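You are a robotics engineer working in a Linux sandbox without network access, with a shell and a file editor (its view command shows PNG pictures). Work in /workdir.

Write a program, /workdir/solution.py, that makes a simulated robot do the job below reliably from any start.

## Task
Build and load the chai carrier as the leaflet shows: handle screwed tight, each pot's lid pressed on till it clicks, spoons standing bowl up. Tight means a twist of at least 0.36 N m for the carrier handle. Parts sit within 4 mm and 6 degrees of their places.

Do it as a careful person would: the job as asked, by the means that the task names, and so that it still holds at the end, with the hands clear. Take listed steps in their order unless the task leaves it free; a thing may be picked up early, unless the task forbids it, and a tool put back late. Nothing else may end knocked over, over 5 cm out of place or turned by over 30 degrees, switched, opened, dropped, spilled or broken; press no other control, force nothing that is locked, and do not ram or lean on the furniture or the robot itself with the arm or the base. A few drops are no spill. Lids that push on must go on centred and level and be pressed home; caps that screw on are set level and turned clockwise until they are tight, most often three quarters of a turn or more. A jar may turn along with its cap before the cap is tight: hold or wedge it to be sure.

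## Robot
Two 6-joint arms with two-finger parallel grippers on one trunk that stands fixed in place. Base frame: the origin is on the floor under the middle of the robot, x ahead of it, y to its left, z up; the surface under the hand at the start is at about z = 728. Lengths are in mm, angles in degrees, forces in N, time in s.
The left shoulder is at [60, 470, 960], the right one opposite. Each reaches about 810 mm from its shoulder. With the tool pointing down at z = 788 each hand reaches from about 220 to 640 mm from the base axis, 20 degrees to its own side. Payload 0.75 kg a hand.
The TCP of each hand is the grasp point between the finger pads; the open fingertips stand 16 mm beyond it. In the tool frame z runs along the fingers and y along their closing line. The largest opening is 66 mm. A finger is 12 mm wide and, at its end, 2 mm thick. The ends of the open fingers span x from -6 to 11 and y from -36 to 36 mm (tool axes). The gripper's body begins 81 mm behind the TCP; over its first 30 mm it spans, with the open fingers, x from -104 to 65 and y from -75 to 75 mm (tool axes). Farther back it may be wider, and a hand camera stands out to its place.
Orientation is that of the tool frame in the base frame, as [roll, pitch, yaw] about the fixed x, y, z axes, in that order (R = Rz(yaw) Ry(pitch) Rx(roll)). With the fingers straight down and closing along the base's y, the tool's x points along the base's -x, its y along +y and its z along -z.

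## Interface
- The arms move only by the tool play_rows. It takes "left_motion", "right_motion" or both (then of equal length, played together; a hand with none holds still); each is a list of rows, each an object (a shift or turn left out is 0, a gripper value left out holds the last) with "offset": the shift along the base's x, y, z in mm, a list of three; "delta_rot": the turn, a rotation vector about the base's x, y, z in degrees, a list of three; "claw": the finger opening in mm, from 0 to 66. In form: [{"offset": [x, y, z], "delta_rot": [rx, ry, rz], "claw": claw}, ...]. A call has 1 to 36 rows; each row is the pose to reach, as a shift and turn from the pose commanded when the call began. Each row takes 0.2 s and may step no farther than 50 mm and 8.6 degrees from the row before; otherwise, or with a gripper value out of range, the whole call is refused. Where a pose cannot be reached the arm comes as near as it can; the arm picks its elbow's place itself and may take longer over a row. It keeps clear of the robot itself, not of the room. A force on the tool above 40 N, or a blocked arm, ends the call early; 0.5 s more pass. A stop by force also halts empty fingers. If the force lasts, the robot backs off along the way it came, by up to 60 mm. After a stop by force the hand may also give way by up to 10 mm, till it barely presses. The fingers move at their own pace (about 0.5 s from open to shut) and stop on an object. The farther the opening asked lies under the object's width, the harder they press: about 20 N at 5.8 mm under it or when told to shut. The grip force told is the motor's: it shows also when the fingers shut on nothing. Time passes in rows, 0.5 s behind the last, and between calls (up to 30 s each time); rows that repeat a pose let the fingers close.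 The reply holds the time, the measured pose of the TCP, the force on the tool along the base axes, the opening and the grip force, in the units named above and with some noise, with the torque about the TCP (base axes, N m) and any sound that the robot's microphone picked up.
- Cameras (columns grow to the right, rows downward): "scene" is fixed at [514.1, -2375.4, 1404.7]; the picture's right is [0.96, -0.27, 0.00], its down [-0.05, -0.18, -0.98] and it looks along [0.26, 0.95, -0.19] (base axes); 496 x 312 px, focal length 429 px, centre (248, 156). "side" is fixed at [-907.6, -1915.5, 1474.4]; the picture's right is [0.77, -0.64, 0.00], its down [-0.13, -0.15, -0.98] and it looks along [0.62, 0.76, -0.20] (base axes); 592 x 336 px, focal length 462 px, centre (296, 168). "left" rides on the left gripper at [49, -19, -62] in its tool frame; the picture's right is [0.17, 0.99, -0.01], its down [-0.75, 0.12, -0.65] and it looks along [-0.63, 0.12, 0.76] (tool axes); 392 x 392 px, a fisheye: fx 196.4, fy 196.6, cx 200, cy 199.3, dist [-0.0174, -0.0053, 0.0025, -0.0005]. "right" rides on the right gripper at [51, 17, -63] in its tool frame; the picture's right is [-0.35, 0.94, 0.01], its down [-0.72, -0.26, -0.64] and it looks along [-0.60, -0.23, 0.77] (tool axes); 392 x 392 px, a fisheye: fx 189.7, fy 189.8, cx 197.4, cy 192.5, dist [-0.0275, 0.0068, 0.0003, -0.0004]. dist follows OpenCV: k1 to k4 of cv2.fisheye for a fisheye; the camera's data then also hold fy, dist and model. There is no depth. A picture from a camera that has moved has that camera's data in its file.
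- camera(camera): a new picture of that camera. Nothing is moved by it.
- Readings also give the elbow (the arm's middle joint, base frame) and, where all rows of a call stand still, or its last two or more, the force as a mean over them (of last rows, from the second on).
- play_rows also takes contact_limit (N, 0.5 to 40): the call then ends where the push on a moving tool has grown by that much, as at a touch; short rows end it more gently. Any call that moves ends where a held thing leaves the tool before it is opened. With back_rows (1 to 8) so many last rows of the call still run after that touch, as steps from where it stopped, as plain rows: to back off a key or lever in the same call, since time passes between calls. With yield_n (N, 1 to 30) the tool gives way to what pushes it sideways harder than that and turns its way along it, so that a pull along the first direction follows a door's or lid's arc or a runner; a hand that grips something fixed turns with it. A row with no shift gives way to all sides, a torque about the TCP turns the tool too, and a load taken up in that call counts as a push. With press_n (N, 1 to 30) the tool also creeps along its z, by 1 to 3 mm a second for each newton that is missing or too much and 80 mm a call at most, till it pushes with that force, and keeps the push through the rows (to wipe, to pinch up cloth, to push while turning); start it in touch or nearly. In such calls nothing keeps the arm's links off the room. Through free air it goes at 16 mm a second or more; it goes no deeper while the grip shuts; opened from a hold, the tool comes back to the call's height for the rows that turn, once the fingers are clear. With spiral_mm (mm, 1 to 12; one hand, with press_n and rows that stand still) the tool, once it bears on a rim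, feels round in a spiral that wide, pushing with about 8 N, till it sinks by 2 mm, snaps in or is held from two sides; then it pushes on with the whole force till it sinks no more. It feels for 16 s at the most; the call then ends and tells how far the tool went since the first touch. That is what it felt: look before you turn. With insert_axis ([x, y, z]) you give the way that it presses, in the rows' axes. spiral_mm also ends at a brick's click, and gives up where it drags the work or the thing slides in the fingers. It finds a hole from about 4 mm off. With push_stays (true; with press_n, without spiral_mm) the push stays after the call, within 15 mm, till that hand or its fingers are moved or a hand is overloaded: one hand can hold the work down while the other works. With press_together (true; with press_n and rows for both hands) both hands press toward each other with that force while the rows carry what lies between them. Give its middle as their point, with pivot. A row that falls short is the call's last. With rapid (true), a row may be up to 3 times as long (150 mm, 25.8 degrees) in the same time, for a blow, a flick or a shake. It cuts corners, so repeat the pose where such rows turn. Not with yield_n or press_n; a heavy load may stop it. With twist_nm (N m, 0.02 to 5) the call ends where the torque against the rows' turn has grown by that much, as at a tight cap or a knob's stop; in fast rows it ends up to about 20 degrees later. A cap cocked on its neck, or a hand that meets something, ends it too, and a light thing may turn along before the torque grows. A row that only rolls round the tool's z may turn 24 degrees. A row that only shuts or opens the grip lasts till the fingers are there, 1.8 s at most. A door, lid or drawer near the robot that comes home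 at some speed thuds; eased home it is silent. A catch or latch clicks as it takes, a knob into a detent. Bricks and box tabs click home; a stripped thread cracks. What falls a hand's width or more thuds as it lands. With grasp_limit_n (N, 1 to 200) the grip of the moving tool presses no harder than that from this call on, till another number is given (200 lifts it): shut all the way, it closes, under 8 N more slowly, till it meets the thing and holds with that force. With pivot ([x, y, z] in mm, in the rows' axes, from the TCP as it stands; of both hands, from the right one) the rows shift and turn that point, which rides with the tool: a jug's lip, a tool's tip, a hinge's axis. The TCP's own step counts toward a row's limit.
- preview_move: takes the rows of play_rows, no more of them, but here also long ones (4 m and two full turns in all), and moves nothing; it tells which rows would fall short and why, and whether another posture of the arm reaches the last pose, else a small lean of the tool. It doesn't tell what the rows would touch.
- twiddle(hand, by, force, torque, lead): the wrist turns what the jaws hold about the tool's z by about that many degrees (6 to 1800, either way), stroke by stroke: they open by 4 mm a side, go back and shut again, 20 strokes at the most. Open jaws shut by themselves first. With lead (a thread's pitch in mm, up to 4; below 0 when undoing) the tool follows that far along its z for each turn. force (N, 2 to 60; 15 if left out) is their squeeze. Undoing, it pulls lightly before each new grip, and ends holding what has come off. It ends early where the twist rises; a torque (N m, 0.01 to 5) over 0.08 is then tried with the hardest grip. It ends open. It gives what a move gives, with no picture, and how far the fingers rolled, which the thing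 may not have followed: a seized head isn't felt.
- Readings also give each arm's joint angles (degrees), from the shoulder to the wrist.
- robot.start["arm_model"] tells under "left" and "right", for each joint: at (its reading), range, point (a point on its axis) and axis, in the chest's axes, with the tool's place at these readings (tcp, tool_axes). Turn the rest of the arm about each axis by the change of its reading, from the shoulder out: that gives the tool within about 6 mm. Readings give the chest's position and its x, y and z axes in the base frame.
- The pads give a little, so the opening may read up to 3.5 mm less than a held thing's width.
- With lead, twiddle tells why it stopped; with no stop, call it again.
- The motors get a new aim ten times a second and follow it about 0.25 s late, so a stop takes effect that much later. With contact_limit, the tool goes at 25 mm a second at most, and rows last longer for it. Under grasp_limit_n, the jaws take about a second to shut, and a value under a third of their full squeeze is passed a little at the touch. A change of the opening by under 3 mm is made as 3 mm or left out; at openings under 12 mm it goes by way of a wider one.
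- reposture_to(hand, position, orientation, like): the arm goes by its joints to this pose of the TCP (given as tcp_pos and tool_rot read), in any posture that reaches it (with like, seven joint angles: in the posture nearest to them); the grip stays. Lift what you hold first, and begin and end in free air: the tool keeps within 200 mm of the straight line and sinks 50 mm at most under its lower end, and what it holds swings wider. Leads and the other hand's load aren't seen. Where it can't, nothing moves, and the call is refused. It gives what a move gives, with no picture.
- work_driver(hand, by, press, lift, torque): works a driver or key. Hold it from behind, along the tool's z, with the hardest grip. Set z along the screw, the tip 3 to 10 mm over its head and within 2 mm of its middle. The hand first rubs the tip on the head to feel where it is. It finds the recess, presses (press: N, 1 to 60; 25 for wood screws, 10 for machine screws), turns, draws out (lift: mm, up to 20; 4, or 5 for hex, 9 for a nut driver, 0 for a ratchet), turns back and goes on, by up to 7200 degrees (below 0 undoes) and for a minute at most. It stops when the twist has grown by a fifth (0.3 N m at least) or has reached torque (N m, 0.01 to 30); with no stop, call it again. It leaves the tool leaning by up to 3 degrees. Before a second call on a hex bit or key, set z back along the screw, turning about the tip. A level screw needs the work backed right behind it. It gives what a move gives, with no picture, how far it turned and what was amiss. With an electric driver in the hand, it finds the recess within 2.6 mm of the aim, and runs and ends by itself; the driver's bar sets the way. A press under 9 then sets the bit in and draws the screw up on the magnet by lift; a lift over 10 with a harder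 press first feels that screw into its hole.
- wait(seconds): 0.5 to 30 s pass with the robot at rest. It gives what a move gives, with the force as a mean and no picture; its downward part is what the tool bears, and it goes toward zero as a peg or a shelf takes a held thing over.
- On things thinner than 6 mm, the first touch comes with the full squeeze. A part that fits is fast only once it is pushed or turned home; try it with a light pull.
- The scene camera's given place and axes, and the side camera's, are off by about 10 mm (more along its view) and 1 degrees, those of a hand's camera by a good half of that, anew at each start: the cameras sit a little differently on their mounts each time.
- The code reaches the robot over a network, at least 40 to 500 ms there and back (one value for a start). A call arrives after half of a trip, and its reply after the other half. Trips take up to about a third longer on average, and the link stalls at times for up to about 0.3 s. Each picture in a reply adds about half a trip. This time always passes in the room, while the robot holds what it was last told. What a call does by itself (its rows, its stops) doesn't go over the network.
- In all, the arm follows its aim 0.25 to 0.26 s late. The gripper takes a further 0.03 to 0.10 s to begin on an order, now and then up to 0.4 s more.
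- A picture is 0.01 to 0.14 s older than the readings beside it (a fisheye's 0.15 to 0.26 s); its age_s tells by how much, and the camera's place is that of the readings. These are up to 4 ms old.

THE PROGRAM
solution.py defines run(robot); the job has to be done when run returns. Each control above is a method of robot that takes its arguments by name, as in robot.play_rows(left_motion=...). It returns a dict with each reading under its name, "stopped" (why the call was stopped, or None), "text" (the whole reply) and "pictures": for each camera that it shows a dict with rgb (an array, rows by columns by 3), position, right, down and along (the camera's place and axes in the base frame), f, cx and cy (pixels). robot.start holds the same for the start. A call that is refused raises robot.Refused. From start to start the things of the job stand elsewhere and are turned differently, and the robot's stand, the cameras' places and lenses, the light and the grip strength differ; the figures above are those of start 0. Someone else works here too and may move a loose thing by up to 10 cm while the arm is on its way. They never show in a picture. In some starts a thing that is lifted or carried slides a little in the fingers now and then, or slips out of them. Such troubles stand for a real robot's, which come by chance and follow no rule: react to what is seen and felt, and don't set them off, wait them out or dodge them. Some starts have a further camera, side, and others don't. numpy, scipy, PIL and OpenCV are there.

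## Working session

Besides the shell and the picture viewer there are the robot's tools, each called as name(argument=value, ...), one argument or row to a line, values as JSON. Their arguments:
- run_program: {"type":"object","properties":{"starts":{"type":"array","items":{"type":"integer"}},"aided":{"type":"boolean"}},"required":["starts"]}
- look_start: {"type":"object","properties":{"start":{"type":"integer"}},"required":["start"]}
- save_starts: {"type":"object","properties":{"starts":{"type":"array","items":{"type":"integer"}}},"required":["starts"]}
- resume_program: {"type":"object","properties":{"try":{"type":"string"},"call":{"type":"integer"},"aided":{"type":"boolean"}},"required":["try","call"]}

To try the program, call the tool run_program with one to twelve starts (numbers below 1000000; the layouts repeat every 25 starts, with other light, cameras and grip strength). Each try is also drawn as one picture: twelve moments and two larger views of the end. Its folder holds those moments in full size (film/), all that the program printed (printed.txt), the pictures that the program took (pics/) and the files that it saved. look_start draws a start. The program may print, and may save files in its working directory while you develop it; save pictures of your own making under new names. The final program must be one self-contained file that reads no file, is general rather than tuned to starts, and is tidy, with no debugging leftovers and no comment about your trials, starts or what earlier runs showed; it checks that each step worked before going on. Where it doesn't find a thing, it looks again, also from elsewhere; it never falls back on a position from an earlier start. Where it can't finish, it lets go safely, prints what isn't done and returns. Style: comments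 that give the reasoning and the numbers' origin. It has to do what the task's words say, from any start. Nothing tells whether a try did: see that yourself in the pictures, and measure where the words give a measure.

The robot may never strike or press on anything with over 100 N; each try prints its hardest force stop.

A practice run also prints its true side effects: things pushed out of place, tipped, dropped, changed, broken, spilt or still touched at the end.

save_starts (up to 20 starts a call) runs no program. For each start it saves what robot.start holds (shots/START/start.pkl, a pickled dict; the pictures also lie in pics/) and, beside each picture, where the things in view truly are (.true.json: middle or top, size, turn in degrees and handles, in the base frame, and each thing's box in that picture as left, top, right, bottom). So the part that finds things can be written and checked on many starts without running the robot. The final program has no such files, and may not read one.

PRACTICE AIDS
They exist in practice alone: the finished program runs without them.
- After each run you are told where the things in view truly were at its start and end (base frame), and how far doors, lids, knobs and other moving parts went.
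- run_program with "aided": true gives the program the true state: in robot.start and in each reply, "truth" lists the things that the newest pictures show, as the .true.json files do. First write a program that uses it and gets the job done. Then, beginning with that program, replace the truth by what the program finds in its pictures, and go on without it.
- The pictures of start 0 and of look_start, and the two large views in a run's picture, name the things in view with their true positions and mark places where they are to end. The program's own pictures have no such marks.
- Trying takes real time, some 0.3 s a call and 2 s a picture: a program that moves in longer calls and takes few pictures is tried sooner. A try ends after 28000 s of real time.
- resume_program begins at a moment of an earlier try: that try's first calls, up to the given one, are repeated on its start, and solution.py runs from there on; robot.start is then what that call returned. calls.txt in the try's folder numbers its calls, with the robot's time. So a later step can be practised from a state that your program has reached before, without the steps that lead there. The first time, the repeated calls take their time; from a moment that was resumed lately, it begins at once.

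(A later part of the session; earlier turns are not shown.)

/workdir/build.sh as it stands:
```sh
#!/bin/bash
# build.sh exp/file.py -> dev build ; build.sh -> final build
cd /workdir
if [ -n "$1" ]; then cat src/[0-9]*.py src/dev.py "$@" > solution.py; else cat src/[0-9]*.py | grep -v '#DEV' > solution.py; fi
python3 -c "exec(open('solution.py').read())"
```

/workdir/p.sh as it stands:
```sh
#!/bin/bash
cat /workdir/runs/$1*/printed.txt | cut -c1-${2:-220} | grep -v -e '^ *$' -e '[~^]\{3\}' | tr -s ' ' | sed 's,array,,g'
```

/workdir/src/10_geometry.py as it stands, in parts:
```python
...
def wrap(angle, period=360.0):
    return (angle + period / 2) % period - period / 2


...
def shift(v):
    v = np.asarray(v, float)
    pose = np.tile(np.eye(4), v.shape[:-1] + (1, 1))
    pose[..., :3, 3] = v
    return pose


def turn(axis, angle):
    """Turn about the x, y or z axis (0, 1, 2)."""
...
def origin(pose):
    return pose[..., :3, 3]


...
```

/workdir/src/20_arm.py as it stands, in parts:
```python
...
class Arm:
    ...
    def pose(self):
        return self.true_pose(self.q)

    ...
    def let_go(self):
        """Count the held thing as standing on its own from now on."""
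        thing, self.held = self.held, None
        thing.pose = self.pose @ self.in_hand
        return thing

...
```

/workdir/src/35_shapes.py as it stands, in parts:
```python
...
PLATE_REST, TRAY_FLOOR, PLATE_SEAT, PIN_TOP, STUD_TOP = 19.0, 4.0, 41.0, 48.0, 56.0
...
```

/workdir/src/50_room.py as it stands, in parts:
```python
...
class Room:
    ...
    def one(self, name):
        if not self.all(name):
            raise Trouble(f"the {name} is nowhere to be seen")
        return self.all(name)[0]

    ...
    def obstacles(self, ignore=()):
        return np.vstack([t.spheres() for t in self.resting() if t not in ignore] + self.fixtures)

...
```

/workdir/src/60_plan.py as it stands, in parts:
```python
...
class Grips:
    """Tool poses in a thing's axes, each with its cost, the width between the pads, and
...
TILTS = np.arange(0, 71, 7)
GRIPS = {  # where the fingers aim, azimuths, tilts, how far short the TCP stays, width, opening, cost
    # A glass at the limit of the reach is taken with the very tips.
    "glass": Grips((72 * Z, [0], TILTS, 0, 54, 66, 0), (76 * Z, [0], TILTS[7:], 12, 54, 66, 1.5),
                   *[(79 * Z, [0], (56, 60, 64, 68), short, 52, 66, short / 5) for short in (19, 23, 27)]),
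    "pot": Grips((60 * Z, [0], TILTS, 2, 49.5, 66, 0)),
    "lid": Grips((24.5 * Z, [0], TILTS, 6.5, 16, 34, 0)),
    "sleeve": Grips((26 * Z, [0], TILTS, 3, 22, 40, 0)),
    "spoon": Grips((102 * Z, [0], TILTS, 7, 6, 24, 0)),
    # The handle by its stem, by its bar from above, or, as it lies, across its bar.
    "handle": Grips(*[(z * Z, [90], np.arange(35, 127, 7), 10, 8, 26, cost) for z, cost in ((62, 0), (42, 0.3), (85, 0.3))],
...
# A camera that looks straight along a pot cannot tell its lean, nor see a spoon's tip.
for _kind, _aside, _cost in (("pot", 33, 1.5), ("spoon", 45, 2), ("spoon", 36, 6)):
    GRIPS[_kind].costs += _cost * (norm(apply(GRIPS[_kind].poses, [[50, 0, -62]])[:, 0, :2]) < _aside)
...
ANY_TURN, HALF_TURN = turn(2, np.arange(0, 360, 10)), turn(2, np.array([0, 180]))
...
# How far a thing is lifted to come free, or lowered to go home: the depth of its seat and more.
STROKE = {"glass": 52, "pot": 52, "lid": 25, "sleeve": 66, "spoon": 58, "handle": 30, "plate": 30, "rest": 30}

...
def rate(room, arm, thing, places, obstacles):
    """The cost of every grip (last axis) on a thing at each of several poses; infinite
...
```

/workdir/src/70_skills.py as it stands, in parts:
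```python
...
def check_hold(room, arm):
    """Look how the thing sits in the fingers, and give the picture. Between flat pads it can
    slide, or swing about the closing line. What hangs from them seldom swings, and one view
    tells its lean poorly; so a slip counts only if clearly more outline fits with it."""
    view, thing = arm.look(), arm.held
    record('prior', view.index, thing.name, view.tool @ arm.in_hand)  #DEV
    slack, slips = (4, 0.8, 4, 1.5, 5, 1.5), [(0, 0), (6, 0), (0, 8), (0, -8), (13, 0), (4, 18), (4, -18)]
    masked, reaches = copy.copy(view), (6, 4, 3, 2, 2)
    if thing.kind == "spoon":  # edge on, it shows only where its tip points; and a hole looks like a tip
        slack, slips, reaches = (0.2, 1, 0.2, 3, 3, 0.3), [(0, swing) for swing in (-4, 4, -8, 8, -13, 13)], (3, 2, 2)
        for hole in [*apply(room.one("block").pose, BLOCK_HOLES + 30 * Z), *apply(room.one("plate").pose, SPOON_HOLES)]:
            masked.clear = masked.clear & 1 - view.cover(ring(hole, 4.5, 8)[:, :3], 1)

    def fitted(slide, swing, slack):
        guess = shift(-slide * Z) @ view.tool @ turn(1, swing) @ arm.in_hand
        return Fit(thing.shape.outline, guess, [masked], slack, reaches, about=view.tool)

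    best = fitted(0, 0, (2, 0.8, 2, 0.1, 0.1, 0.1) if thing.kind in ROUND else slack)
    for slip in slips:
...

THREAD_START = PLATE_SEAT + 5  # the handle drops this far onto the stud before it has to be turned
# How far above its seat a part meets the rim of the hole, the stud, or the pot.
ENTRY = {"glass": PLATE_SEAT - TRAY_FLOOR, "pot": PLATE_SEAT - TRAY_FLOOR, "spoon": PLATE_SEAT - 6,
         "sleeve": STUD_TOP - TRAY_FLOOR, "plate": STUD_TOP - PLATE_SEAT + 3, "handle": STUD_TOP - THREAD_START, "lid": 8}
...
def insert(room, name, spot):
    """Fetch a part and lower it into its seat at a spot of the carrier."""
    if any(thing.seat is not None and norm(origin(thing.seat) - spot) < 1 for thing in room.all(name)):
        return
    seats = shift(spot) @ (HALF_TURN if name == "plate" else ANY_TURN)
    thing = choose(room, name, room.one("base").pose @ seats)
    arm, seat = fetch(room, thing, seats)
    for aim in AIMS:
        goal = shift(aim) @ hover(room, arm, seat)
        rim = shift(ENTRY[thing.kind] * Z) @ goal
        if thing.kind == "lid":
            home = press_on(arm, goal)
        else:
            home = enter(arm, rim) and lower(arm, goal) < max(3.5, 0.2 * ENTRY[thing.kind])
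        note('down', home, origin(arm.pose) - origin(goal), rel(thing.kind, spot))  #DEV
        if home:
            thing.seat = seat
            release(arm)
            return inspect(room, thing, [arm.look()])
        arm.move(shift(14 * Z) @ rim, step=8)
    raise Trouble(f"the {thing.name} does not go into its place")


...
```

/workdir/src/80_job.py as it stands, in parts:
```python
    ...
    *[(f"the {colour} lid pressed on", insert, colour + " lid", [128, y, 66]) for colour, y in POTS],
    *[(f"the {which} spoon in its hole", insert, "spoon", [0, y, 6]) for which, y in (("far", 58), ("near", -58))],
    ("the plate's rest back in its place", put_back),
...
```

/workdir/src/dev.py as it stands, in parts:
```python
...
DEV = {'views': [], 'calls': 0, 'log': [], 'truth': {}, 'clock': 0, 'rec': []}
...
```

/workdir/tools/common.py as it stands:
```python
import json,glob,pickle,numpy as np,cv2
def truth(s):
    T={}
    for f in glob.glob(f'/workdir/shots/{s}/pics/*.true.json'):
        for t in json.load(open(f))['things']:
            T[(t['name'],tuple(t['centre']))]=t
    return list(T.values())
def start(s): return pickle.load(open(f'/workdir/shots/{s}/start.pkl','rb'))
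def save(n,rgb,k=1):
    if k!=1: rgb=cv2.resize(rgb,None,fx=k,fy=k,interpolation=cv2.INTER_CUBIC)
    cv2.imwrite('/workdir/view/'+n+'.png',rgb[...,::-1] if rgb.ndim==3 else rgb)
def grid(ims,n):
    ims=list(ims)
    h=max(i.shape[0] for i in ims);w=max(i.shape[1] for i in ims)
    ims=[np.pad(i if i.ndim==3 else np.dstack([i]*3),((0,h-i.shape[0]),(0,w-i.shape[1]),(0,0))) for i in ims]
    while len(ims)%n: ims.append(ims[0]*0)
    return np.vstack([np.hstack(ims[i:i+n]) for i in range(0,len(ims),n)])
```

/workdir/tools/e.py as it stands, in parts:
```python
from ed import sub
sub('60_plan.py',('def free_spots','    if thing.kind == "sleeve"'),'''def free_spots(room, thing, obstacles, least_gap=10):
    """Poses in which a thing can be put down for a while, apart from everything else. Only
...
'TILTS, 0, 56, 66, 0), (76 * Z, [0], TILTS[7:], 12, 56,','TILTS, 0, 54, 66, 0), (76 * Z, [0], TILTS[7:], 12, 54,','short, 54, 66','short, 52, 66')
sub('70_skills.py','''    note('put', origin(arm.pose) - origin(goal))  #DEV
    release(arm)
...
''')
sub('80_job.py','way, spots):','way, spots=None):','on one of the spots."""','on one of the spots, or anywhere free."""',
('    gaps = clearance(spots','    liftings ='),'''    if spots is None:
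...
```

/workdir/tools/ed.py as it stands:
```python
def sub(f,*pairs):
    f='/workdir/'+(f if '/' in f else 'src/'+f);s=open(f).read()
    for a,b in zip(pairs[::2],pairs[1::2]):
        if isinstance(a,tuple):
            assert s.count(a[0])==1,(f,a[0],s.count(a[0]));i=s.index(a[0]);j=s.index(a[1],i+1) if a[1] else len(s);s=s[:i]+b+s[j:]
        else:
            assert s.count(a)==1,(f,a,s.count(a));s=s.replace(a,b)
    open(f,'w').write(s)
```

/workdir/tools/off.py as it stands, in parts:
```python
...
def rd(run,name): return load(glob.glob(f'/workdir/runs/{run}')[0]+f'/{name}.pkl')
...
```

```bash
cd /workdir && cat > /tmp/f.py <<'E'
import sys; sys.path.insert(0,'tools')
from off import *
n,room=rd('035*','ck_50');arm=room.arms[1];sp=arm.let_go()
h=room.one('handle');h0=h.pose.copy();b=room.one('base')
room.things.remove(room.one('rest'))
T=np.arange(0,57,4)
for zp,rise in ((78,0),(78,9),(72,9)):
  GRIPS['spoon']=Grips((zp*Z,[0],T,10,6,14,0));STROKE['spoon']=58-rise
  print('zp',zp,'rise',rise)
  for y in (58,-58):
    for arm in room.arms:
        s=''
        for yaw in range(0,180,15):
            h.pose=shift(origin(h0))@turn(2,yaw)
            c=rate(room,arm,sp,b.pose@shift([0,y,6+rise])@ANY_TURN,room.obstacles([sp])).min(0)
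            i=c.argmin();s+=f'{c[i]:4.1f}/{T[i//2]*(1-2*(i%2)):3d} '
        print(y,arm.side[0],s)
E
python3 /tmp/f.py
```

```text
zp 78 rise 0
58 l  1.5/ 36  inf/  0  inf/  0  inf/  0  inf/  0  inf/  0  1.6/-32  1.5/ 36  1.4/ 32  1.4/ 32  1.3/ 32  1.1/ 28 
58 r  1.3/ 28  0.8/ 24  0.8/ 24  0.9/-20  1.2/ 16  1.1/-16  1.1/-20  1.2/-24  1.2/-24  1.3/-28  1.4/ 32  1.4/ 32 
-58 l  0.4/ 24  0.4/ 20  0.4/ 20  0.4/ 20  0.4/ 20  0.4/ 20  0.4/ 20  0.4/ 20  0.4/ 20  0.4/ 20  0.4/ 20  0.4/ 24 
-58 r  0.4/ 20  0.4/ 20  0.4/ 20  0.4/ 16  0.4/ 16  0.4/ 16  0.4/ 12  0.4/ 12  0.4/ 16  0.4/ 16  0.4/ 16  0.4/ 20 
zp 78 rise 9
58 l  0.9/ 44  1.2/-52  1.2/-52  1.2/-48  0.9/-44  0.8/-40  0.8/-40  0.8/ 40  0.8/ 36  0.7/ 40  0.6/ 36  0.7/ 36 
58 r  0.8/-40  0.5/ 32  0.4/ 28  0.5/ 32  0.6/-32  0.6/-36  0.7/-36  0.7/-40  0.8/-32  0.9/ 40  1.0/-40  1.0/-40 
-58 l  0.3/ 24  0.3/ 24  0.3/ 16  0.2/ 12  0.2/ 12  0.2/ 12  0.3/ 16  0.3/ 16  0.3/ 16  0.3/ 20  0.3/ 24  0.3/ 24 
-58 r  0.3/ 24  0.3/ 24  0.3/ 20  0.3/ 16  0.3/ 16  0.2/  8  0.2/  8  0.2/  8  0.2/  8  0.3/ 12  0.3/ 16  0.3/ 24 
zp 72 rise 9
58 l  1.1/ 36  1.7/ 44  1.7/ 44  1.5/ 44  1.3/ 40  1.3/-36  1.3/ 40  1.3/ 40  1.1/ 36  1.1/ 32  1.0/-28  0.9/ 32 
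58 r  1.0/ 36  0.6/ 24  0.7/ 28  0.7/-24  0.9/-28  1.0/-20  1.0/-24  1.0/-24  1.0/-28  1.2/-32  1.2/-32  1.2/-32 
-58 l  0.4/ 24  0.4/ 24  0.3/ 16  0.3/ 12  0.3/ 12  0.3/ 12  0.3/ 16  0.3/ 20  0.3/ 20  0.3/ 20  0.4/ 24  0.4/ 24 
-58 r  0.4/ 24  0.4/ 24  0.4/ 20  0.3/ 16  0.3/ 12  0.3/ 12  0.3/ 12  0.3/ 12  0.3/ 12  0.3/ 12  0.4/ 20  0.4/ 20 
```

```bash
cd /workdir && python3 - <<'E'
import sys; sys.path.insert(0,'tools')
from ed import sub
sub('60_plan.py','''    "spoon": Grips((102 * Z, [0], TILTS, 7, 6, 24, 0)),
''','''    # A spoon is held by its stem: its rounded bowl would swivel between the pads. Steep
    # fingers have to pass the bowl's flat faces; slanting ones reach under it from any side.
    "spoon": Grips((77 * Z, [0], TILTS, 10, 6, 22, 0), (67 * Z, np.arange(15, 180, 15), TILTS[6:], 10, 6, 22, 0.3),
                   (67 * Z, [90], np.arange(42, 127, 7), 14, 6, 22, 1)),
''','(("pot", 33, 1.5), ("spoon", 45, 2), ("spoon", 36, 6))','(("pot", 33, 1.5), ("spoon", 33, 0.7))','"spoon": 58','"spoon": 48')
sub('70_skills.py','''    if thing.kind == "spoon":  # edge on, it shows only where its tip points; and a hole looks like a tip
        slack, slips, reaches = (0.2, 1, 0.2, 3, 3, 0.3), [(0, swing) for swing in (-4, 4, -8, 8, -13, 13)], (3, 2, 2)
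''','''    if thing.kind == "spoon":  # it is thin, and a hole behind it looks like its tip
        slack, reaches = (0.7, 0.7, 0.7, 0.7, 1, 10), (3, 2, 2)
''','''"spoon": PLATE_SEAT - 6,''','''"spoon": PLATE_SEAT - SPOON_SEAT - SPOON_SLIDE,''',
'''THREAD_START = ''','''# A spoon is let go once its tip is 5 mm into the socket, since the hand has no room lower down.
SPOON_SEAT, SPOON_SLIDE = 6.0, 8.0
THREAD_START = ''',
'''    seats = shift(spot) @ (HALF''','''    slide = SPOON_SLIDE * Z * (name == "spoon")
    seats = shift(spot + slide) @ (HALF''','thing.seat = seat\n','thing.seat = shift(-slide) @ seat\n')
sub('80_job.py','[0, y, 6]','[0, y, SPOON_SEAT]')
E
cat > exp/e9.py <<'E'
RESUME=('028_start1',15);DEV['last']=17
_res=resume
def resume(*a):
    room,steps=_res(*a);h=room.one('handle');h.seat=h.seat@turn(2,4.7);h.pose=h.pose@turn(2,4.7);return room,steps
E
./build.sh exp/e9.py
```

```text
(no output)
```

resume_program(
  try="028_start1",
  call=651,
  aided=true,
)

```text
start 1: the program ran to its end; ended at 1063 s after 44 calls; force stops 0; side effects: none; picture: runs/036_start1/film.png
truly, at the start (base frame, mm): carrier base middle [566.0, -40.0, 757.0], turned -84.0 degrees; spacer sleeve middle [516.0, -291.0, 746.0], turned -34.0 degrees; ring plate middle [379.0, -43.0, 746.0], turned 92.0 degrees; cutting glass middle [344.0, 206.0, 771.0], turned -131.0 degrees; cutting glass middle [715.0, -369.0, 771.0], turned -26.0 degrees; cutting glass middle [532.0, 194.0, 771.0], turned 2.0 degrees; cutting glass middle [480.0, 296.0, 771.0], turned -136.0 degrees; cutting glass middle [419.0, -254.0, 771.0], turned -137.0 degrees; cutting glass middle [610.0, 317.0, 771.0], turned 9.0 degrees; white sugar pot middle [645.0, 257.0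, 764.0], turned -180.0 degrees; green fennel pot middle [300.0, 313.0, 764.0], turned -36.0 degrees; stirring spoon middle [345.0, -321.0, 795.0], turned -37.0 degrees; stirring spoon middle [352.0, -362.0, 795.0], turned -47.0 degrees; carrier handle middle [347.0, -403.0, 740.0], turned 73.0 degrees; white pot lid middle [477.0, -378.0, 742.0], turned -88.0 degrees; green pot lid middle [654.0, -319.0, 742.0], turned 172.0 degrees
truly, at the end (base frame, mm): carrier base middle [380.0, -29.0, 757.0], turned -89.0 degrees; ring plate middle [380.0, -29.0, 769.0], turned 91.0 degrees; cutting glass middle [339.0, 21.0, 776.0], turned 60.0 degrees; cutting glass middle [422.0, -77.0, 776.0], turned 84.0 degrees; cutting glass middle [419.0, 21.0, 776.0], turned -137.0 degrees; cutting glass middle [417.0, 99.0, 776.0], turned -164.0 degrees; cutting glass middle [341.0, -78.0, 776.0], turned 64.0 degrees; cutting glass middle [338.0, 97.0, 776.0], turned -11.0 degrees; white sugar pot middle [424.0, -157.0, 769.0], turned 118.0 degrees; green fennel pot middle [343.0, -160.0, 769.0], turned 15.0 degrees; stirring spoon middle [325.0, -31.0, 794.0], turned 2.0 degrees; stirring spoon middle [438.0, -25.0, 794.0], turned -47.0 degrees; carrier handle middle [380.0, -29.0, 841.0], turned -168.0 degrees; white pot lid middle [424.0, -157.0, 808.0], turned -51.0 degrees; green pot lid middle [343.0, -160.0, 808.0], turned -97.0 degrees; plate rest middle [559.0, 20.0, 737.0], turned -84.0 degrees
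```

```bash
cd /workdir && ./p.sh 036
```

```text
[651/0] PLAN spoon right True 1.48 20.24 21.0 [-1.2 0. 87.2] [435.9 -32.1 742.2]
[654/1] seen spoon 1.39 [ 0.3 0.8 0. -1. 0.4 -0. ]
[656/1] at [0.1 0.3 0.1 0. 0.1 0.1]
[657/1] width 4.3 [-0.2 -0.1 0.5 0.2 -0.1 -0.1]
[659/2] hold spoon 0.87 81 [-0.5 0. -0.1 -0. -1.3 -0.4] 4.3
[662/3] hold spoon 0.84 80 [-0.2 0.2 -0.2 -0. -0. -1. ] 4.3
[662/3] carrier 0.86 194 [-0.8 0.1 0.9 -0.2 -0.3 -0. ]
[665/3] over [ 0.3 -0.4 4.5]
[666/3] enter 1.0 [-0.4 0.2 -8.3] [6.2 5.1 3.6]
[668/3] down True [-1.1 0.5 -4.5] [(([-1., 58.]), 11.0, 0)]
[671/4] carrier 0.87 195 [ 0.2 -0.2 0.9 -0.1 -0.2 -0. ]
[671/4] INSPECT spoon 0.86 1.4 0.57 [-0.7 2.8 0.2] 0.41 [(([-3. , 58.1]), 4.0, 2)]
[671/4] CHECKPOINT 16 clock 1025.5
[671/4] PLAN spoon right True 1.0 21.21 21.0 [ 1.2 -0. 87.2] [319.9 -33.3 742.7]
[675/5] seen spoon 1.45 [-0.1 0.2 -0. -0.2 -0.2 -1.9]
[679/5] at [-0.4 0.8 0. 0. 0.2 -0.1]
[680/5] width 4.3 [-0.4 0.9 0.1 0. 0.2 -0.1]
[682/6] hold spoon 0.92 80 [ 0. 0.1 0. 0. -0. -0.3] 4.3
[684/7] hold spoon 0.9 79 [-0.2 -0.1 -0.1 0.1 -0.2 0. ] 4.3
[684/7] carrier 0.95 254 [ 0.7 0.1 1.4 -0.1 0.1 0.2]
[689/7] over [0.3 0.7 3.8]
[690/7] enter 1.0 [ 1.5 0.2 -7.6] [-0.7 3.1 4.3]
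[692/7] down True [ 0.8 0.3 -3. ] [(([ -1., -58.]), 12.0, 0)]
[695/8] carrier 0.92 234 [-0.2 -0. 1.8 -0.1 0.1 -0.1]
[695/8] INSPECT spoon 1.5 1.49 0.55 [-0.1 -1.2 -2.9] 0.95 [(([ 1., -55.]), 4.0, 3)]
[695/8] CHECKPOINT 17 clock 1063.2
real 85 cpu 12
```

```bash
cd /workdir && python3 - <<'E'
import sys; sys.path.insert(0,'tools')
from off import *
for run in ('031*',):
    last=None
    for l in rd(run,'log'):
        T={t['name']:t for t in l[3].get('truth',[])}
        if 'carrier handle' in T and 'ring plate' in T:
            y=wrap(T['carrier handle']['yaw']-T['ring plate']['yaw'])
            if y!=last: print((l[0],y),end=' ')
            last=y
    print()
E
./p.sh 031; grep -l stroke runs/*/printed.txt; ./p.sh $(grep -l stroke runs/*/printed.txt | tail -1 | cut -c6-8) | grep -e twist -e stroke | tail -12; cat src/45_find.py; cat tools/mock.py tools/par.sh
```

```text
Traceback (most recent call last):
 File "solution.py", line 2121, in run
 try: _run(Spy(robot))
 File "solution.py", line 2033, in run
 room = Room(robot)
 File "solution.py", line 1104, in __init__
 self.arms = [Arm(robot, "left"), Arm(robot, "right")]
 File "solution.py", line 190, in __init__
 self.told_mount = inv(self.reading) @ told_pose(start["pictures"][side])
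KeyError: 'left'
real 0 cpu 0
runs/024_start1/printed.txt
runs/025_start1/printed.txt
[335/2] stroke 160.37 [-0.7 -2.1 -7. ] [-13.1 -15.8 -1.3] [ 34. -30. -5.] 16.5 32.7 [([380.0, -30.0, 842.0], 73.0, 0)] [([380.0, -30.0, 757.0], -89.0, 0)]
[356/2] stroke 160.05 [-0.9 -1.8 -5.6] [-1.2 -2.2 3.1] [10. 3. -8.] 16.7 32.4 [([380.0, -28.0, 841.0], -106.0, 0)] [([380.0, -28.0, 757.0], -89.0, 0)]
[366/2] twist 11.08 [-11.3 -16.4 4. ] [ 30. -15. 22.] 17.3 32.7 [([379.0, -29.0, 841.0], -135.0, 0)] [([379.0, -29.0, 757.0], -89.0, 0)]
[368/2] twist 29.14 [-2.5 -2.5 7.1] [-20. 7. 21.] 17.0 33.0 [([379.0, -29.0, 841.0], -154.0, 0)] [([379.0, -29.0, 757.0], -89.0, 0)]
[369/2] twist 31.95 [-3.8 -5.6 5.6] [13. -2. 26.] 17.0 32.9 [([379.0, -29.0, 841.0], -156.0, 0)] [([379.0, -29.0, 757.0], -89.0, 0)]
[370/2] twist 34.53 [ 8.5 11.3 12.9] [-25. 25. 27.] 17.3 32.8 [([379.0, -29.0, 841.0], -159.0, 0)] [([379.0, -29.0, 757.0], -89.0, 0)]
[371/2] twist 36.64 [-0.8 -0.4 7. ] [20. -1. 28.] 17.0 33.2 [([379.0, -29.0, 841.0], -161.0, 0)] [([379.0, -29.0, 757.0], -89.0, 0)]
[372/2] twist 38.71 [2.6 4.1 7.8] [-14. 23. 35.] 17.0 32.8 [([379.0, -29.0, 841.0], -163.0, 0)] [([379.0, -29.0, 757.0], -89.0, 0)]
[373/2] twist 40.92 [-0.4 -0.7 7.3] [-14. 18. 49.] 17.0 33.3 [([379.0, -29.0, 841.0], -165.0, 0)] [([379.0, -29.0, 757.0], -89.0, 0)]
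[374/2] twist 43.3 [-3. -4.5 5.8] [ 8. 3. 55.] 17.0 32.5 [([379.0, -29.0, 841.0], -167.0, 0)] [([379.0, -29.0, 757.0], -89.0, 0)]
[375/2] twist 45.44 [-11.1 -15.1 3.8] [ 29. -11. 67.] 17.3 32.7 [([379.0, -29.0, 841.0], -168.0, 0)] [([379.0, -29.0, 757.0], -89.0, 0)]
[376/2] stroke 44.95 [-0.3 0.4 -4.5] [0.8 0.2 0.9] [-36. 12. 14.] 17.0 33.5 [([379.0, -29.0, 841.0], -168.0, 0)] [([379.0, -29.0, 757.0], -89.0, 0)]
# --------------------------------------------------------------------------------------
# Finding things. Seen from anywhere, a level rim falls on the same spot of a plane at its
# own height; so the edges of all views are laid on that plane and searched for the rim.
# --------------------------------------------------------------------------------------
CELL = 2.0
# The ways a thing can rest: its pose on the table, the height of the rim or contour that is
# searched for, and the turn after which it looks the same. The first is the usual way.
ON_SIDE = turn(0, 90)
RESTS = {
    "plate": [(shift(PLATE_REST * Z), PLATE_REST, 180)],
    "base": [(np.eye(4), 10, 180)],
    "sleeve": [(np.eye(4), 34, 0), (shift(11 * Z) @ ON_SIDE, 11, 180)],
    "handle": [(shift(12.5 * Z) @ turn(0, 91.4), 11, 360), (shift(3 * Z), BAR_HEIGHT + 3, 180)],
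    "glass": [(np.eye(4), 85, 0), (shift(21 * Z) @ turn(0, 85), 25, 360)],
    "pot": [(np.eye(4), 70, 0), (shift(25 * Z) @ ON_SIDE, 25, 360)],
    "lid": [(np.eye(4), 11, 0)],
    "spoon": [(shift(3 * Z) @ ON_SIDE, 3, 360)],
    "rest": [(np.eye(4), 16, 180)],
    "block": [(np.eye(4), 36, 360)],
    "bowl": [(np.eye(4), 51, 0)],
    "leaflet": [(LEANING, 2, 360)],
}
# How far a resting thing may be off: along x, y and z of the room, then about them.
STANDING, LYING = (8, 8, 0.7, 0.1, 0.1, 8), (8, 8, 3, 3, 3, 8)


def laid_flat(views, grid, height):
    """The views' edge field and their darkness against the surroundings, on a level plane.
    Near and steep views count most."""
    total, weights = 0.0, 0.03
    for view in views:
        tone, clear = view.from_above(grid, height)
        way = view.eye - grid - height * Z
        weight = np.float32(clear * way[..., 2] / 200 * (200 / norm(way))**4)[..., None]
        stretch = np.maximum(1, norm(way)**1.5 / np.abs(way[..., 2])**0.5 / view.focal[0] / CELL)
        light = tone.max(2) * clear
        dark = blur(light, 9) / (blur(clear, 9) + 1e-3) - blur(light, 2) / (blur(clear, 2) + 1e-3)
        total, weights = total + np.dstack([edge_field(tone, clear, 0.7, 0.03 / stretch), dark]) * weight, weights + weight
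    return total / weights


def match(field, outline):
    """How much of a level outline lies on edges along it, with its origin at each cell."""
    half = int(np.abs(outline[:, :2]).max() / CELL) + 4
    angle = 2 * np.radians(bearing(outline[:, 3:6]) + 90)
    span = np.arange(-half, half + 1)[:, None]
    rows, columns = (np.exp(-(span - outline[:, k] / CELL)**2) for k in (0, 1))
    return sum(cv2.filter2D(field[..., k], -1, np.float32(rows * wave(angle) @ columns.T), borderType=cv2.BORDER_CONSTANT)
               for k, wave in enumerate((np.cos, np.sin))) / (np.pi * len(outline))


def peaks(score, count):
    """The cells of the highest local maxima."""
    found = map(tuple, np.argwhere((score == ndimage.maximum_filter(score, 15)) & (score > 0.05)))
    return sorted(found, key=lambda at: -score[at])[:count]


def guesses(kind, rest, views, grid, table, count, yaws=None):
    """The likeliest poses of a thing that rests in a given way, each with its score."""
    pose, height, period = rest
    shape, field = SHAPES[kind], laid_flat(views, grid, table + height)
    pose = shift(-apply(pose, shape.middle) * [1, 1, 0]) @ pose
    outline = placed(pose, shape.outline(apply(inv(pose), [1, 1, 1e4])))
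    outline = outline[np.abs(outline[:, 2] - height) < 8]
    if yaws is None:
        yaws = np.arange(0, period + 0.1, 220 / norm(outline[:, :2]).max())  # steps of 4 mm
    best, turned = np.full(grid.shape[:2], -1.0), np.zeros(grid.shape[:2])
    for yaw in yaws:
        score = match(field, placed(turn(2, yaw), outline))
        turned, best = np.where(score > best, yaw, turned), np.maximum(score, best)
    if kind == "sleeve":  # small and black: its darkness tells more than its rim
        best = best / 2 + ndimage.maximum_filter(laid_flat(views, grid, table + height / 2)[..., 2], 3)
    return [(best[at], shift(grid[at] + table * Z) @ turn(2, turned[at]) @ pose) for at in peaks(best, count)]


def best_views(thing, views, count=4):
    """The nearest views that have most of a thing in them."""
    points = thing.spheres()[:, :3]
    worth = [view.sees(points).mean()**2 / norm(view.eye - thing.middle) for view in views]
    return [views[i] for i in np.argsort(worth)[::-1][:count] if worth[i] > 0]


def colour_fits(thing, views):
    """Whether the thing has the colour of its name. Against the camera's mean tone, green
    parts have 0.2 more green than red and blue; the sleeve is 0.25 or more darker."""
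    inner = [piece.mean(0) + 0.7 * (piece - piece.mean(0)) for piece in thing.shape.pieces]
    points = apply(thing.pose, np.vstack(inner))
    tones = [sample(v.tone, v.project(points))[v.sees(points)] - v.arm.grey for v in views]
    tone = np.median(np.vstack(tones + [np.zeros(3)]), 0)
    thing.tone = tone  #DEV
    green = tone @ [-0.5, 1, -0.5] > 0.12
    return {"green": green, "white": not green and tone.mean() > -0.2,
            "sleeve": tone.mean() < -0.15 and not green}.get(thing.name.split()[0], True)


# The share of its outline that a thing shows at the least; wrong spots mostly show half that.
LEAST_SHARE = {"glass": 0.4, "pot": 0.36, "sleeve": 0.5, "handle": 0.45, "rest": 0.4}


def refit(thing, views, screens=(), slack=None, about=None, reaches=(6, 4, 3, 2)):
    """Move a copy of a thing onto the edges nearby. Its merit is over 1 if it is there."""
    found = copy.copy(thing)
    found.merit = found.in_view = 0
    views = best_views(thing, views)
    if views:
        usual = STANDING if lean(thing.pose) < 1 and thing.kind not in ("handle", "spoon") else LYING
        fit = Fit(thing.shape.outline, thing.pose, views, slack or usual, reaches,
                  [screen for screen in screens if screen is not thing],
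                  shift(thing.middle if about is None else about))
        found.pose, found.in_view = fit.pose, fit.in_view
        if colour_fits(found, views):  # a glimpse of a small part proves little
            found.merit = fit.share * min(1, fit.in_view / 0.4) / LEAST_SHARE.get(thing.kind, 0.5)
    return found


def refit_widely(thing, views, screens):
    """The same from several starts, since a thin outline may catch on the wrong edge."""
    starts = list(shift(4 * heading(np.arange(0, 360, 72))) @ thing.pose)
    screens = [screen for screen in screens if screen is not thing]
    return max((refit(Thing(thing.name, pose), views, screens) for pose in [thing.pose] + starts),
               key=lambda found: found.merit)


def search(name, views, grid, table, others, ways=1, count=1, yaws=None):
    """Up to `count` things of a name, in the first so many ways of resting, that are seen
    on the grid where none of the others stands."""
    def ranked(pairs):
        return sorted(pairs, key=lambda pair: -(pair[0] + 0.5) * pair[1].merit)

    kind, tried, found = name.split()[-1], [], []
    for rest in RESTS[kind][:ways]:
        for score, pose in guesses(kind, rest, views, grid, table, count + 6 + grid.size // 40000, yaws):
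            thing = Thing(name, pose)
            if not any(other.takes_up(thing.middle, 4) for other in others):
                tried.append((score, refit(thing, views, others)))
    tried = ranked([(score, refit_widely(thing, views, others)) for score, thing in ranked(tried)[:count + 4]])
    record('search', name, [((s + .5) * t.merit, t) for s, t in tried])  #DEV
    for _, thing in tried:
        if thing.merit > 1 and not any(other.takes_up(thing.middle, 15) for other in found):
            found.append(thing)
    return found[:count]


def stems(views, grid, table):
    """How clearly a thin upright rod stands out over each cell, above the spoons' block."""
    total, weights = 0.0, 0.3
    for view in views:
        aside = 5 * unit(np.cross(view.eye - grid, Z))
        for height in table + np.array([44, 56, 68, 80]):
            (left, a), (middle, b), (right, c) = (view.from_above(grid + k * aside, height) for k in (-1, 0, 1))
            weight = a * b * c * norm((view.eye - grid)[..., :2]) * 200 / norm(view.eye - grid - height * Z)**2
            contrast = np.minimum(norm(middle - left), norm(middle - right))
            total, weights = total + weight * np.tanh(contrast / 0.2), weights + weight
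    return total / weights


def spoon_at(foot, views, screens):
    """The spoon that stands on a spot, turned any way and leaning a little."""
    tries = [refit(Thing("spoon", shift(foot) @ turn(2, yaw)), views, screens,
                   (1.5, 1.5, 0.7, 2.5, 2.5, 20), foot + 15 * Z, (4, 3, 2, 2)) for yaw in range(0, 180, 30)]
    return max(tries, key=lambda spoon: spoon.merit)


def standing_spoons(block, views, table, others, count):
    """Up to `count` spoons: in the block's holes, or else upright somewhere near it."""
    grid = level_grid((-130, 130), (-130, 130), CELL) + origin(block.pose) * [1, 1, 0]
    score = stems(views, grid, table)
    feet = [*apply(block.pose, BLOCK_HOLES)] + [grid[at] + (table + 6) * Z for at in peaks(score, 3)]
    found = []
    for i, foot in enumerate(feet):
        if not any(norm(foot - other) < 15 for other in feet[:i]) \
                and not any(other.takes_up(foot, 12) for other in others if other is not block):
            spoon = spoon_at(foot, views, others)
            rank = spoon.merit * score[norm((grid - foot)[..., :2]) < 5].max() + 0.1 * (i < 2)
            note('spoon', apply(inv(block.pose), foot), spoon.merit, rank)  #DEV
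            found.append((rank, spoon))
    return [spoon for _, spoon in sorted(found, key=lambda pair: -pair[0]) if spoon.merit > 1][:count]


exec(open('/workdir/tools/off.py').read())
LOG=[];W={'w':0,'turn':0}
def note(*a): LOG.append(a)
def play(self,commands,claw=None,**o):
    self.command=commands[-1];q=self.aim()
    if len(commands)==1: W['turn']+=q[5]-self.q[5];self.q=self.q.copy();self.q[5]=q[5]
    if claw is not None: self.width=W['w'] if claw==0 else min(claw,66)
    self.reply=dict(self.reply);self.reply[self.side+'_torque']=[0,0,.7*(W['turn']>1480)];W['rows']+=len(commands);W['calls']+=1
def follow(self,path,effort=0.,**o):
    self.q=np.array(path[-1]);self.command=forward(self.nominal,self.q);self.heard+='click';W['rows']+=len(path)+1;W['calls']+=1
    self.reply=dict(self.reply);self.reply[self.side+'_elbow']=origin(self.shoulder@turn(2,self.q[0])@turn(1,self.q[1])@shift(UPPER_ARM))
class V0: index=0
Arm.play=play;Arm.follow=follow;Arm.look=lambda s:V0();Arm.fix_command=lambda s:None
def refit(t,*a,**k): t=copy.copy(t);t.merit=2;t.in_view=1;return t
def check_hold(room,arm): arm.held.pose=arm.pose@arm.in_hand;return V0()
def locate_carrier(*a): return True
def inspect(room,t,v): t.pose=room.one('base').pose@t.seat;W['w']=17
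def search(name,*a,**k): return [Thing('rest',W['rest'])]
def check_around(*a): pass
_grasp=grasp
def grasp(room,plan): W['w']=plan.width;_grasp(room,plan);W['w']=17
def load_room(d):
    room=rd(d,'room');room.failed=[];room.homes={};room.wanted=dict(STOCK);room.floor=room.table;room.fixtures.append(DECK)
    for t in room.things: t.shape=SHAPES[t.kind];t.seat=None
    for a in room.arms: a.heard='';a.extra_trail=np.zeros((2,6));a.effort=0
    if not room.all('sleeve'): room.things.append(Thing('sleeve',shift([*[t for t in truth(20) if 'sleeve' in t['name']][0]['centre'][:2],room.table])))
    room.ground=ConvexHull(np.vstack([apply(t.pose,t.shape.corners)[:,:2] for t in room.things if t.name in STOCK])).equations
    W.update(rest=shift(-19*Z)@room.one('plate').pose,turn=0,rows=0,calls=0)
    if d.endswith('t21'): W['rest']=W['rest']@turn(2,18)
    return room
if __name__=='__main__':
  sel=eval(sys.argv[2]) if len(sys.argv)>2 else range(25)
  for d in [surveys()[i] for i in sel][int(sys.argv[1])::2]:
    room=load_room(d);t0=time.time();LOG.clear();out=''
    for what,step,*args in STEPS:
        try: step(room,*args)
        except Trouble as e:
            out=f'FAIL {what}: {e} @'+'>'.join(f.name for f in traceback.extract_tb(e.__traceback__)[2:]);dump(f'/tmp/fail{d.split("start")[1]}.pkl',room);break
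    P=[l for l in LOG if l[0]=='PLAN']
    print(d.split('start')[1],f"cpu{time.time()-t0:.0f} sim{W['rows']*.2+W['calls']*.8:.0f}",*[f"{l[1].split()[-1][:2]}{l[2][0]}{l[5]:.0f}/{l[6]:.0f}{'' if l[3] else '>'}:{l[4]:.1f}" for l in P if not l[3] or l[4]>4],*[f'gap{l[1]:.0f}' for l in LOG if l[0]=='tow gap'],out,flush=True)
#!/bin/bash
export OMP_NUM_THREADS=1 OPENBLAS_NUM_THREADS=1
(python3 "$1" 0 "${@:2}" > /tmp/a.txt 2>/tmp/ea.txt & python3 "$1" 1 "${@:2}" > /tmp/b.txt 2>/tmp/eb.txt; wait); cat /tmp/a.txt /tmp/b.txt | sed 's/np.float..//g' | sort -s -n -k1,1; cat /tmp/ea.txt /tmp/eb.txt | grep -v '[~^]\{3\}' | tail -7
```

```bash
cd /workdir && grep -l "PLAN handle" runs/*/printed.txt; for r in $(grep -l towed runs/*/printed.txt | cut -c6-8); do echo $r; ./p.sh $r | grep -B6 -A3 towed | tail -12; done | tail -40; cat src/40_calib.py
```

```text
runs/019_start1/printed.txt
runs/030_start1/printed.txt
runs/032_start1/printed.txt
017
[141/4] hold rest 0.82 82 [-0.3 0. 0.3 -0.2 -1. 0. ] 10.8
[142/4] 1.15 [-0. 39.8 5. ] 159.0
[146/5] seen plate 1.94 [-0.9 0.3 0.2 0. 0.1 -0.2]
[148/5] at [ 0.1 -0. -0.1 -0.1 -0. -0.1]
[149/5] width 47.0 [-0.5 0.2 -0.3 -0.2 -0.1 -0.1]
[149/5] True
[151/5] towed [-3. -0.6 1.1 0.1 -0.4 0.2]
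[154/6] carrier 0.98 245 [ 0.2 -0.6 1.7 -0.2 0.2 0.1]
[154/6] [(([-0., 0., 40.]), 39.0, 91.0, 0), (([-350. , 5.1, 272. ]), 261.0, -101.0, 3)] [([380.0, -30.0, 757.0], -89.0, 0)]
[158/7] hold rest 0.75 85 [-0.2 0.3 1.4 -0.4 -1. -0.4] 10.8
030
[747/13] !!MOVED white sugar pot [554.0, -152.0, 769.0] [615.0, -154.0, 769.0] 0 hands [668, 197]
[747/13] !!MOVED green fennel pot [473.0, -161.0, 769.0] [535.0, -165.0, 769.0] 0 hands [652, 197]
[747/13] !!MOVED stirring spoon [442.0, -32.0, 794.0] [501.0, -37.0, 794.0] 1 hands [521, 133]
[747/13] !!MOVED stirring spoon [442.0, -32.0, 794.0] [618.0, 26.0, 758.0] 64 hands [530, 176]
[747/13] !!MOVED white pot lid [554.0, -152.0, 808.0] [615.0, -154.0, 808.0] 0 hands [655, 170]
[747/13] !!MOVED green pot lid [473.0, -161.0, 808.0] [535.0, -165.0, 808.0] 0 hands [639, 171]
[747/13] towed [ 5.9 10.9 -0.3 -0.4 0.9 -0.5] [([558.0, -30.0, 757.0], -83.0, 0)]
[751/14] carrier 0.93 274 [ 0.1 5.3 0.3 0. -0. -3. ]
[756/15] hold rest 0.72 77 [-0.3 -0.1 0.3 -0.3 0.6 0. ] 10.8
[758/15] put [ 0.6 -1.5 -1.2]
032
[1135/104] width 10.8 [-0. 0. 0.5 0. -0.2 -0.2]
[1137/105] hold rest 0.9 91 [ 0.5 -0. -1.4 -0.4 -0.5 -0.2] 10.8
[1139/105] PLAN handle right True 1.33 35.0 35.0 [ -1. 0.5 135.5] [565. -43.6 768.8]
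[1142/106] seen handle 1.73 [-3.2 -2.2 3.7 0.5 -0.1 6.1]
[1147/106] at [-2.9 1.1 0.3 -0.1 -0.3 0.3]
[1148/106] width 20.0 [-2.8 0.5 0.1 -0. -0.3 0. ]
[1150/106] towed [ 7.5 12.2 -0.7 -0.2 0.9 -0.3] [([555.0, -30.0, 757.0], -84.0, 0)]
[1154/107] carrier 0.91 282 [ 0.1 4.1 0.3 -0. 0. -6.6]
[1158/108] hold rest 0.89 91 [ 0.1 -0.1 -0.4 -0.1 0.4 -0.1] 10.8
[1160/108] put [ 1.2 -0.8 0.9]
# --------------------------------------------------------------------------------------
# Calibration. The readings are degrees off the truth, so each arm first measures itself:
# its fingers show where the camera sits, the ring plate where the hand really goes.
# --------------------------------------------------------------------------------------
TABLE_ABOUT = 728.0  # the task's figure; only where the search for the plate begins
# The three edges by which a fully open finger stands out against the room.
FINGER_EDGES = [((16.0, 53.0, -24.0), (8.5, 36.5, 14.0), 16),
                ((6.9, 33.0, 16.0), (-2.5, 33.0, 16.0), 8),
                ((-3.76, 33.17, 14.0), (-5.02, 37.07, -46.0), 24)]


def fit_mount(views):
    """Place the camera on the hand by the open fingers, which alone stay sharp in the
    mean of several pictures."""
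    view, arm = copy.copy(views[0]), views[0].arm
    view.rgb, view.pose = np.mean([v.rgb for v in views], 0), arm.told_mount
    view.tone = np.mean([v.tone for v in views], 0)
    arm.grey = view.tone[view.clear > 0].mean(0)
    view.clear = np.ones_like(view.clear)
    mirror = np.array([1, -1, 1])
    outline = np.vstack([edge(a, b, n) for a, b, n in FINGER_EDGES]
                        + [edge(b * mirror, a * mirror, n) for a, b, n in FINGER_EDGES])
    offsets = np.c_[tuple(combos(*[np.arange(-18, 18.1, 1.5)] * 3))]
    pixels, normal = view.across(outline[:, :3] + offsets[:, None], outline[:, 3:6])
    bright = np.log(blur(view.rgb.max(2), 1) + 10)
    contrast = np.tanh(2 * (sample(bright, pixels + 2.5 * normal) - sample(bright, pixels - 2.5 * normal)))
    guess = shift(offsets[contrast.mean(1).argmax()])
    fit = Fit(lambda eye: outline, guess, [view], [9, 9, 9, 0.6, 0.6, 0.6], (3, 2, 2))
    arm.mount, arm.mount_firmness = inv(fit.pose) @ arm.told_mount, fit.firmness / 4


def search_plate(view, height):
    """Find the plate in one view by its eight big holes, each allowed some 7 mm of play
    because an uncalibrated view is skewed. Gives a Fit, or None."""
    cell = 2.5
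    grid = level_grid((130, 760), (-430, 430), cell)
    holes = circle_score(edge_field(*view.from_above(grid, height)), HOLE_RADIUS / cell)
    near = ndimage.maximum_filter(holes, 7)
    best = (0.0, None)
    for yaw in np.arange(-150, -30, 2.0):
        cells = apply(turn(2, yaw), BIG_HOLES)[:, :2] / cell
        score = sum(ndimage.shift(near + 0.2 * holes, -c.round(), order=0) for c in cells)
        if score.max() > best[0]:
            best = (score.max(), shift(grid.reshape(-1, 3)[score.argmax()] + height * Z) @ turn(2, yaw))
    if best[1] is None:
        return None
    guess, spots, marks = best[1], [], []
    for hole in BIG_HOLES:
        score = holes * (norm(grid[..., :2] - apply(guess, hole)[:2]) < 14)
        if score.max() > 0.25:
            marks.append(hole)
            spots.append(view.project(grid.reshape(-1, 3)[score.argmax()] + height * Z))
    if len(marks) < 4:
        return None
    rough = least_squares(lambda v: np.r_[(view.project(apply(guess @ twist(v), marks)) - spots).ravel(),
                                          v / [30, 30, 15, 4, 4, 10]], np.zeros(6), loss="soft_l1").x
    fit = Fit(lambda eye: PLATE_OUTLINE, guess @ twist(rough), [view], [30, 30, 30, 8, 8, 8], (5, 4, 3, 2, 2))
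    return fit if fit.share > 0.55 and fit.count > 130 else None


def adjust(arms, sightings, plate):
    """Choose each arm's joint zeros, shoulder and camera mount, and the level plate's pose,
    so that all sightings (view, plate's pose in the camera, root of its firmness) agree."""
    mounts = [arm.mount for arm in arms]

    def misses(values):
        for arm, mount, own in zip(arms, mounts, values[4:].reshape(2, 3, 6)):
            arm.zeros, arm.shoulder, arm.mount = own[0], arm.nominal @ twist(own[1]), twist(own[2]) @ mount
        pose = shift(values[:3]) @ turn(2, values[3])
        return np.array([root @ untwist(inv(view.arm.true_pose(view.q) @ view.arm.mount @ seen) @ pose)
                         for view, seen, root in sightings])

    # The task puts the errors at some millimetres and 2 to 6 degrees, mostly in the wrist.
    slack = np.array([1.5, 1, 1, 4, 3, 5, 8, 8, 4, 0.1, 0.1, 0.01])
    prior = block_diag(np.zeros((4, 4)), *[part for arm in arms
                                           for part in (np.diag(slack**-2), arm.mount_firmness)])
    values = np.r_[origin(plate), bearing(axis_of(plate, 0)), np.zeros(36)]
    for scale in (200, 50, 15, 6, 5, 5):
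        miss, slope = slopes_of(misses, values)
        trust = 1 / (1 + (norm(miss) / scale)**2)
        values = values - np.linalg.solve(np.einsum("n,nij,nik->jk", trust, slope, slope) + prior,
                                          np.einsum("n,nij,ni->j", trust, slope, miss) + prior @ values)
    return shift(values[:3]) @ turn(2, values[3]), norm(misses(values))


def sighting(view, fit):
    # However sharp the fit, the arm repeats itself only to about 0.3 mm and 0.08 degrees.
    spread = np.linalg.inv(fit.firmness) * 0.25 + np.diag(np.square([0.3] * 3 + [0.08] * 3))
    return view, inv(view.pose) @ fit.pose, np.linalg.cholesky(np.linalg.inv(spread)).T


# Postures that work every joint over the range that the job needs: how far the hand stands
# back from the plate and to its side, its height, and its azimuth, tilt and roll.
CALIBRATION_POSTURES = [(20, 60, 230, 0, 5, -100), (90, -40, 215, 30, 40, -60), (70, 0, 235, 0, 42, 0),
                        (60, -110, 215, 50, 35, 10), (-20, 0, 205, 0, 22, 0), (60, 110, 215, -50, 35, -10),
                        (90, 40, 215, -30, 40, 60), (20, -60, 230, 0, 5, 100), (130, 0, 330, 0, 15, 40)]


def calibrate(room):
    """Calibrate both arms. Gives the plate's pose."""
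    sightings = []
    for arm in room.arms:
        arm.fix_command()
    for arm in room.arms:
        room.travel(room.other(arm), room.home(room.other(arm)))
        plate = None
        for x, y in ((330, 120), (350, 40), (280, 220)):
            room.travel(arm, arm.solve(aimed([x, y * arm.sign, TABLE_ABOUT + 290], -50 * arm.sign, 15,
                                             -30 * arm.sign))[0])
            own = [arm.look()]
            plate = search_plate(own[0], TABLE_ABOUT + PLATE_REST)
            if plate:
                break
        if not plate:
            raise Trouble("the ring plate is nowhere to be seen")
        centre = origin(plate.pose) * [1, 1, 0] + TABLE_ABOUT * Z
        out = arm.outward(centre)
        for back, side, height, azimuth, tilt, roll in CALIBRATION_POSTURES:
            spots = apply(turn(2, out), [[-back - more, side, height] for more in range(0, 200, 15)])
            q, ok = arm.solve(aimed(centre + spots, out + azimuth, tilt, roll))
            if ok.any() and room.route(arm, q[ok][0]) is not None:
                room.travel(arm, q[ok][0])
                own.append(arm.look())
        fit_mount(own)
        for view in own:
            view.place()
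            fit = search_plate(view, origin(plate.pose)[2])
            if fit:
                sightings.append(sighting(view, fit))
    plate, misfit = adjust(room.arms, sightings, plate.pose)
    note("calibration misfit", misfit)  #DEV
    for arm in room.arms:  # a good sighting is off by about 4 times its spread
        if sum(view.arm is arm and miss < 12 for (view, *_), miss in zip(sightings, misfit)) < 5:
            raise Trouble(f"the {arm.side} hand's pictures of the ring plate do not agree")
    room.centre = origin(plate) - PLATE_REST * Z
    room.table = room.centre[2]
    room.floor = room.table + 150
    return plate
```

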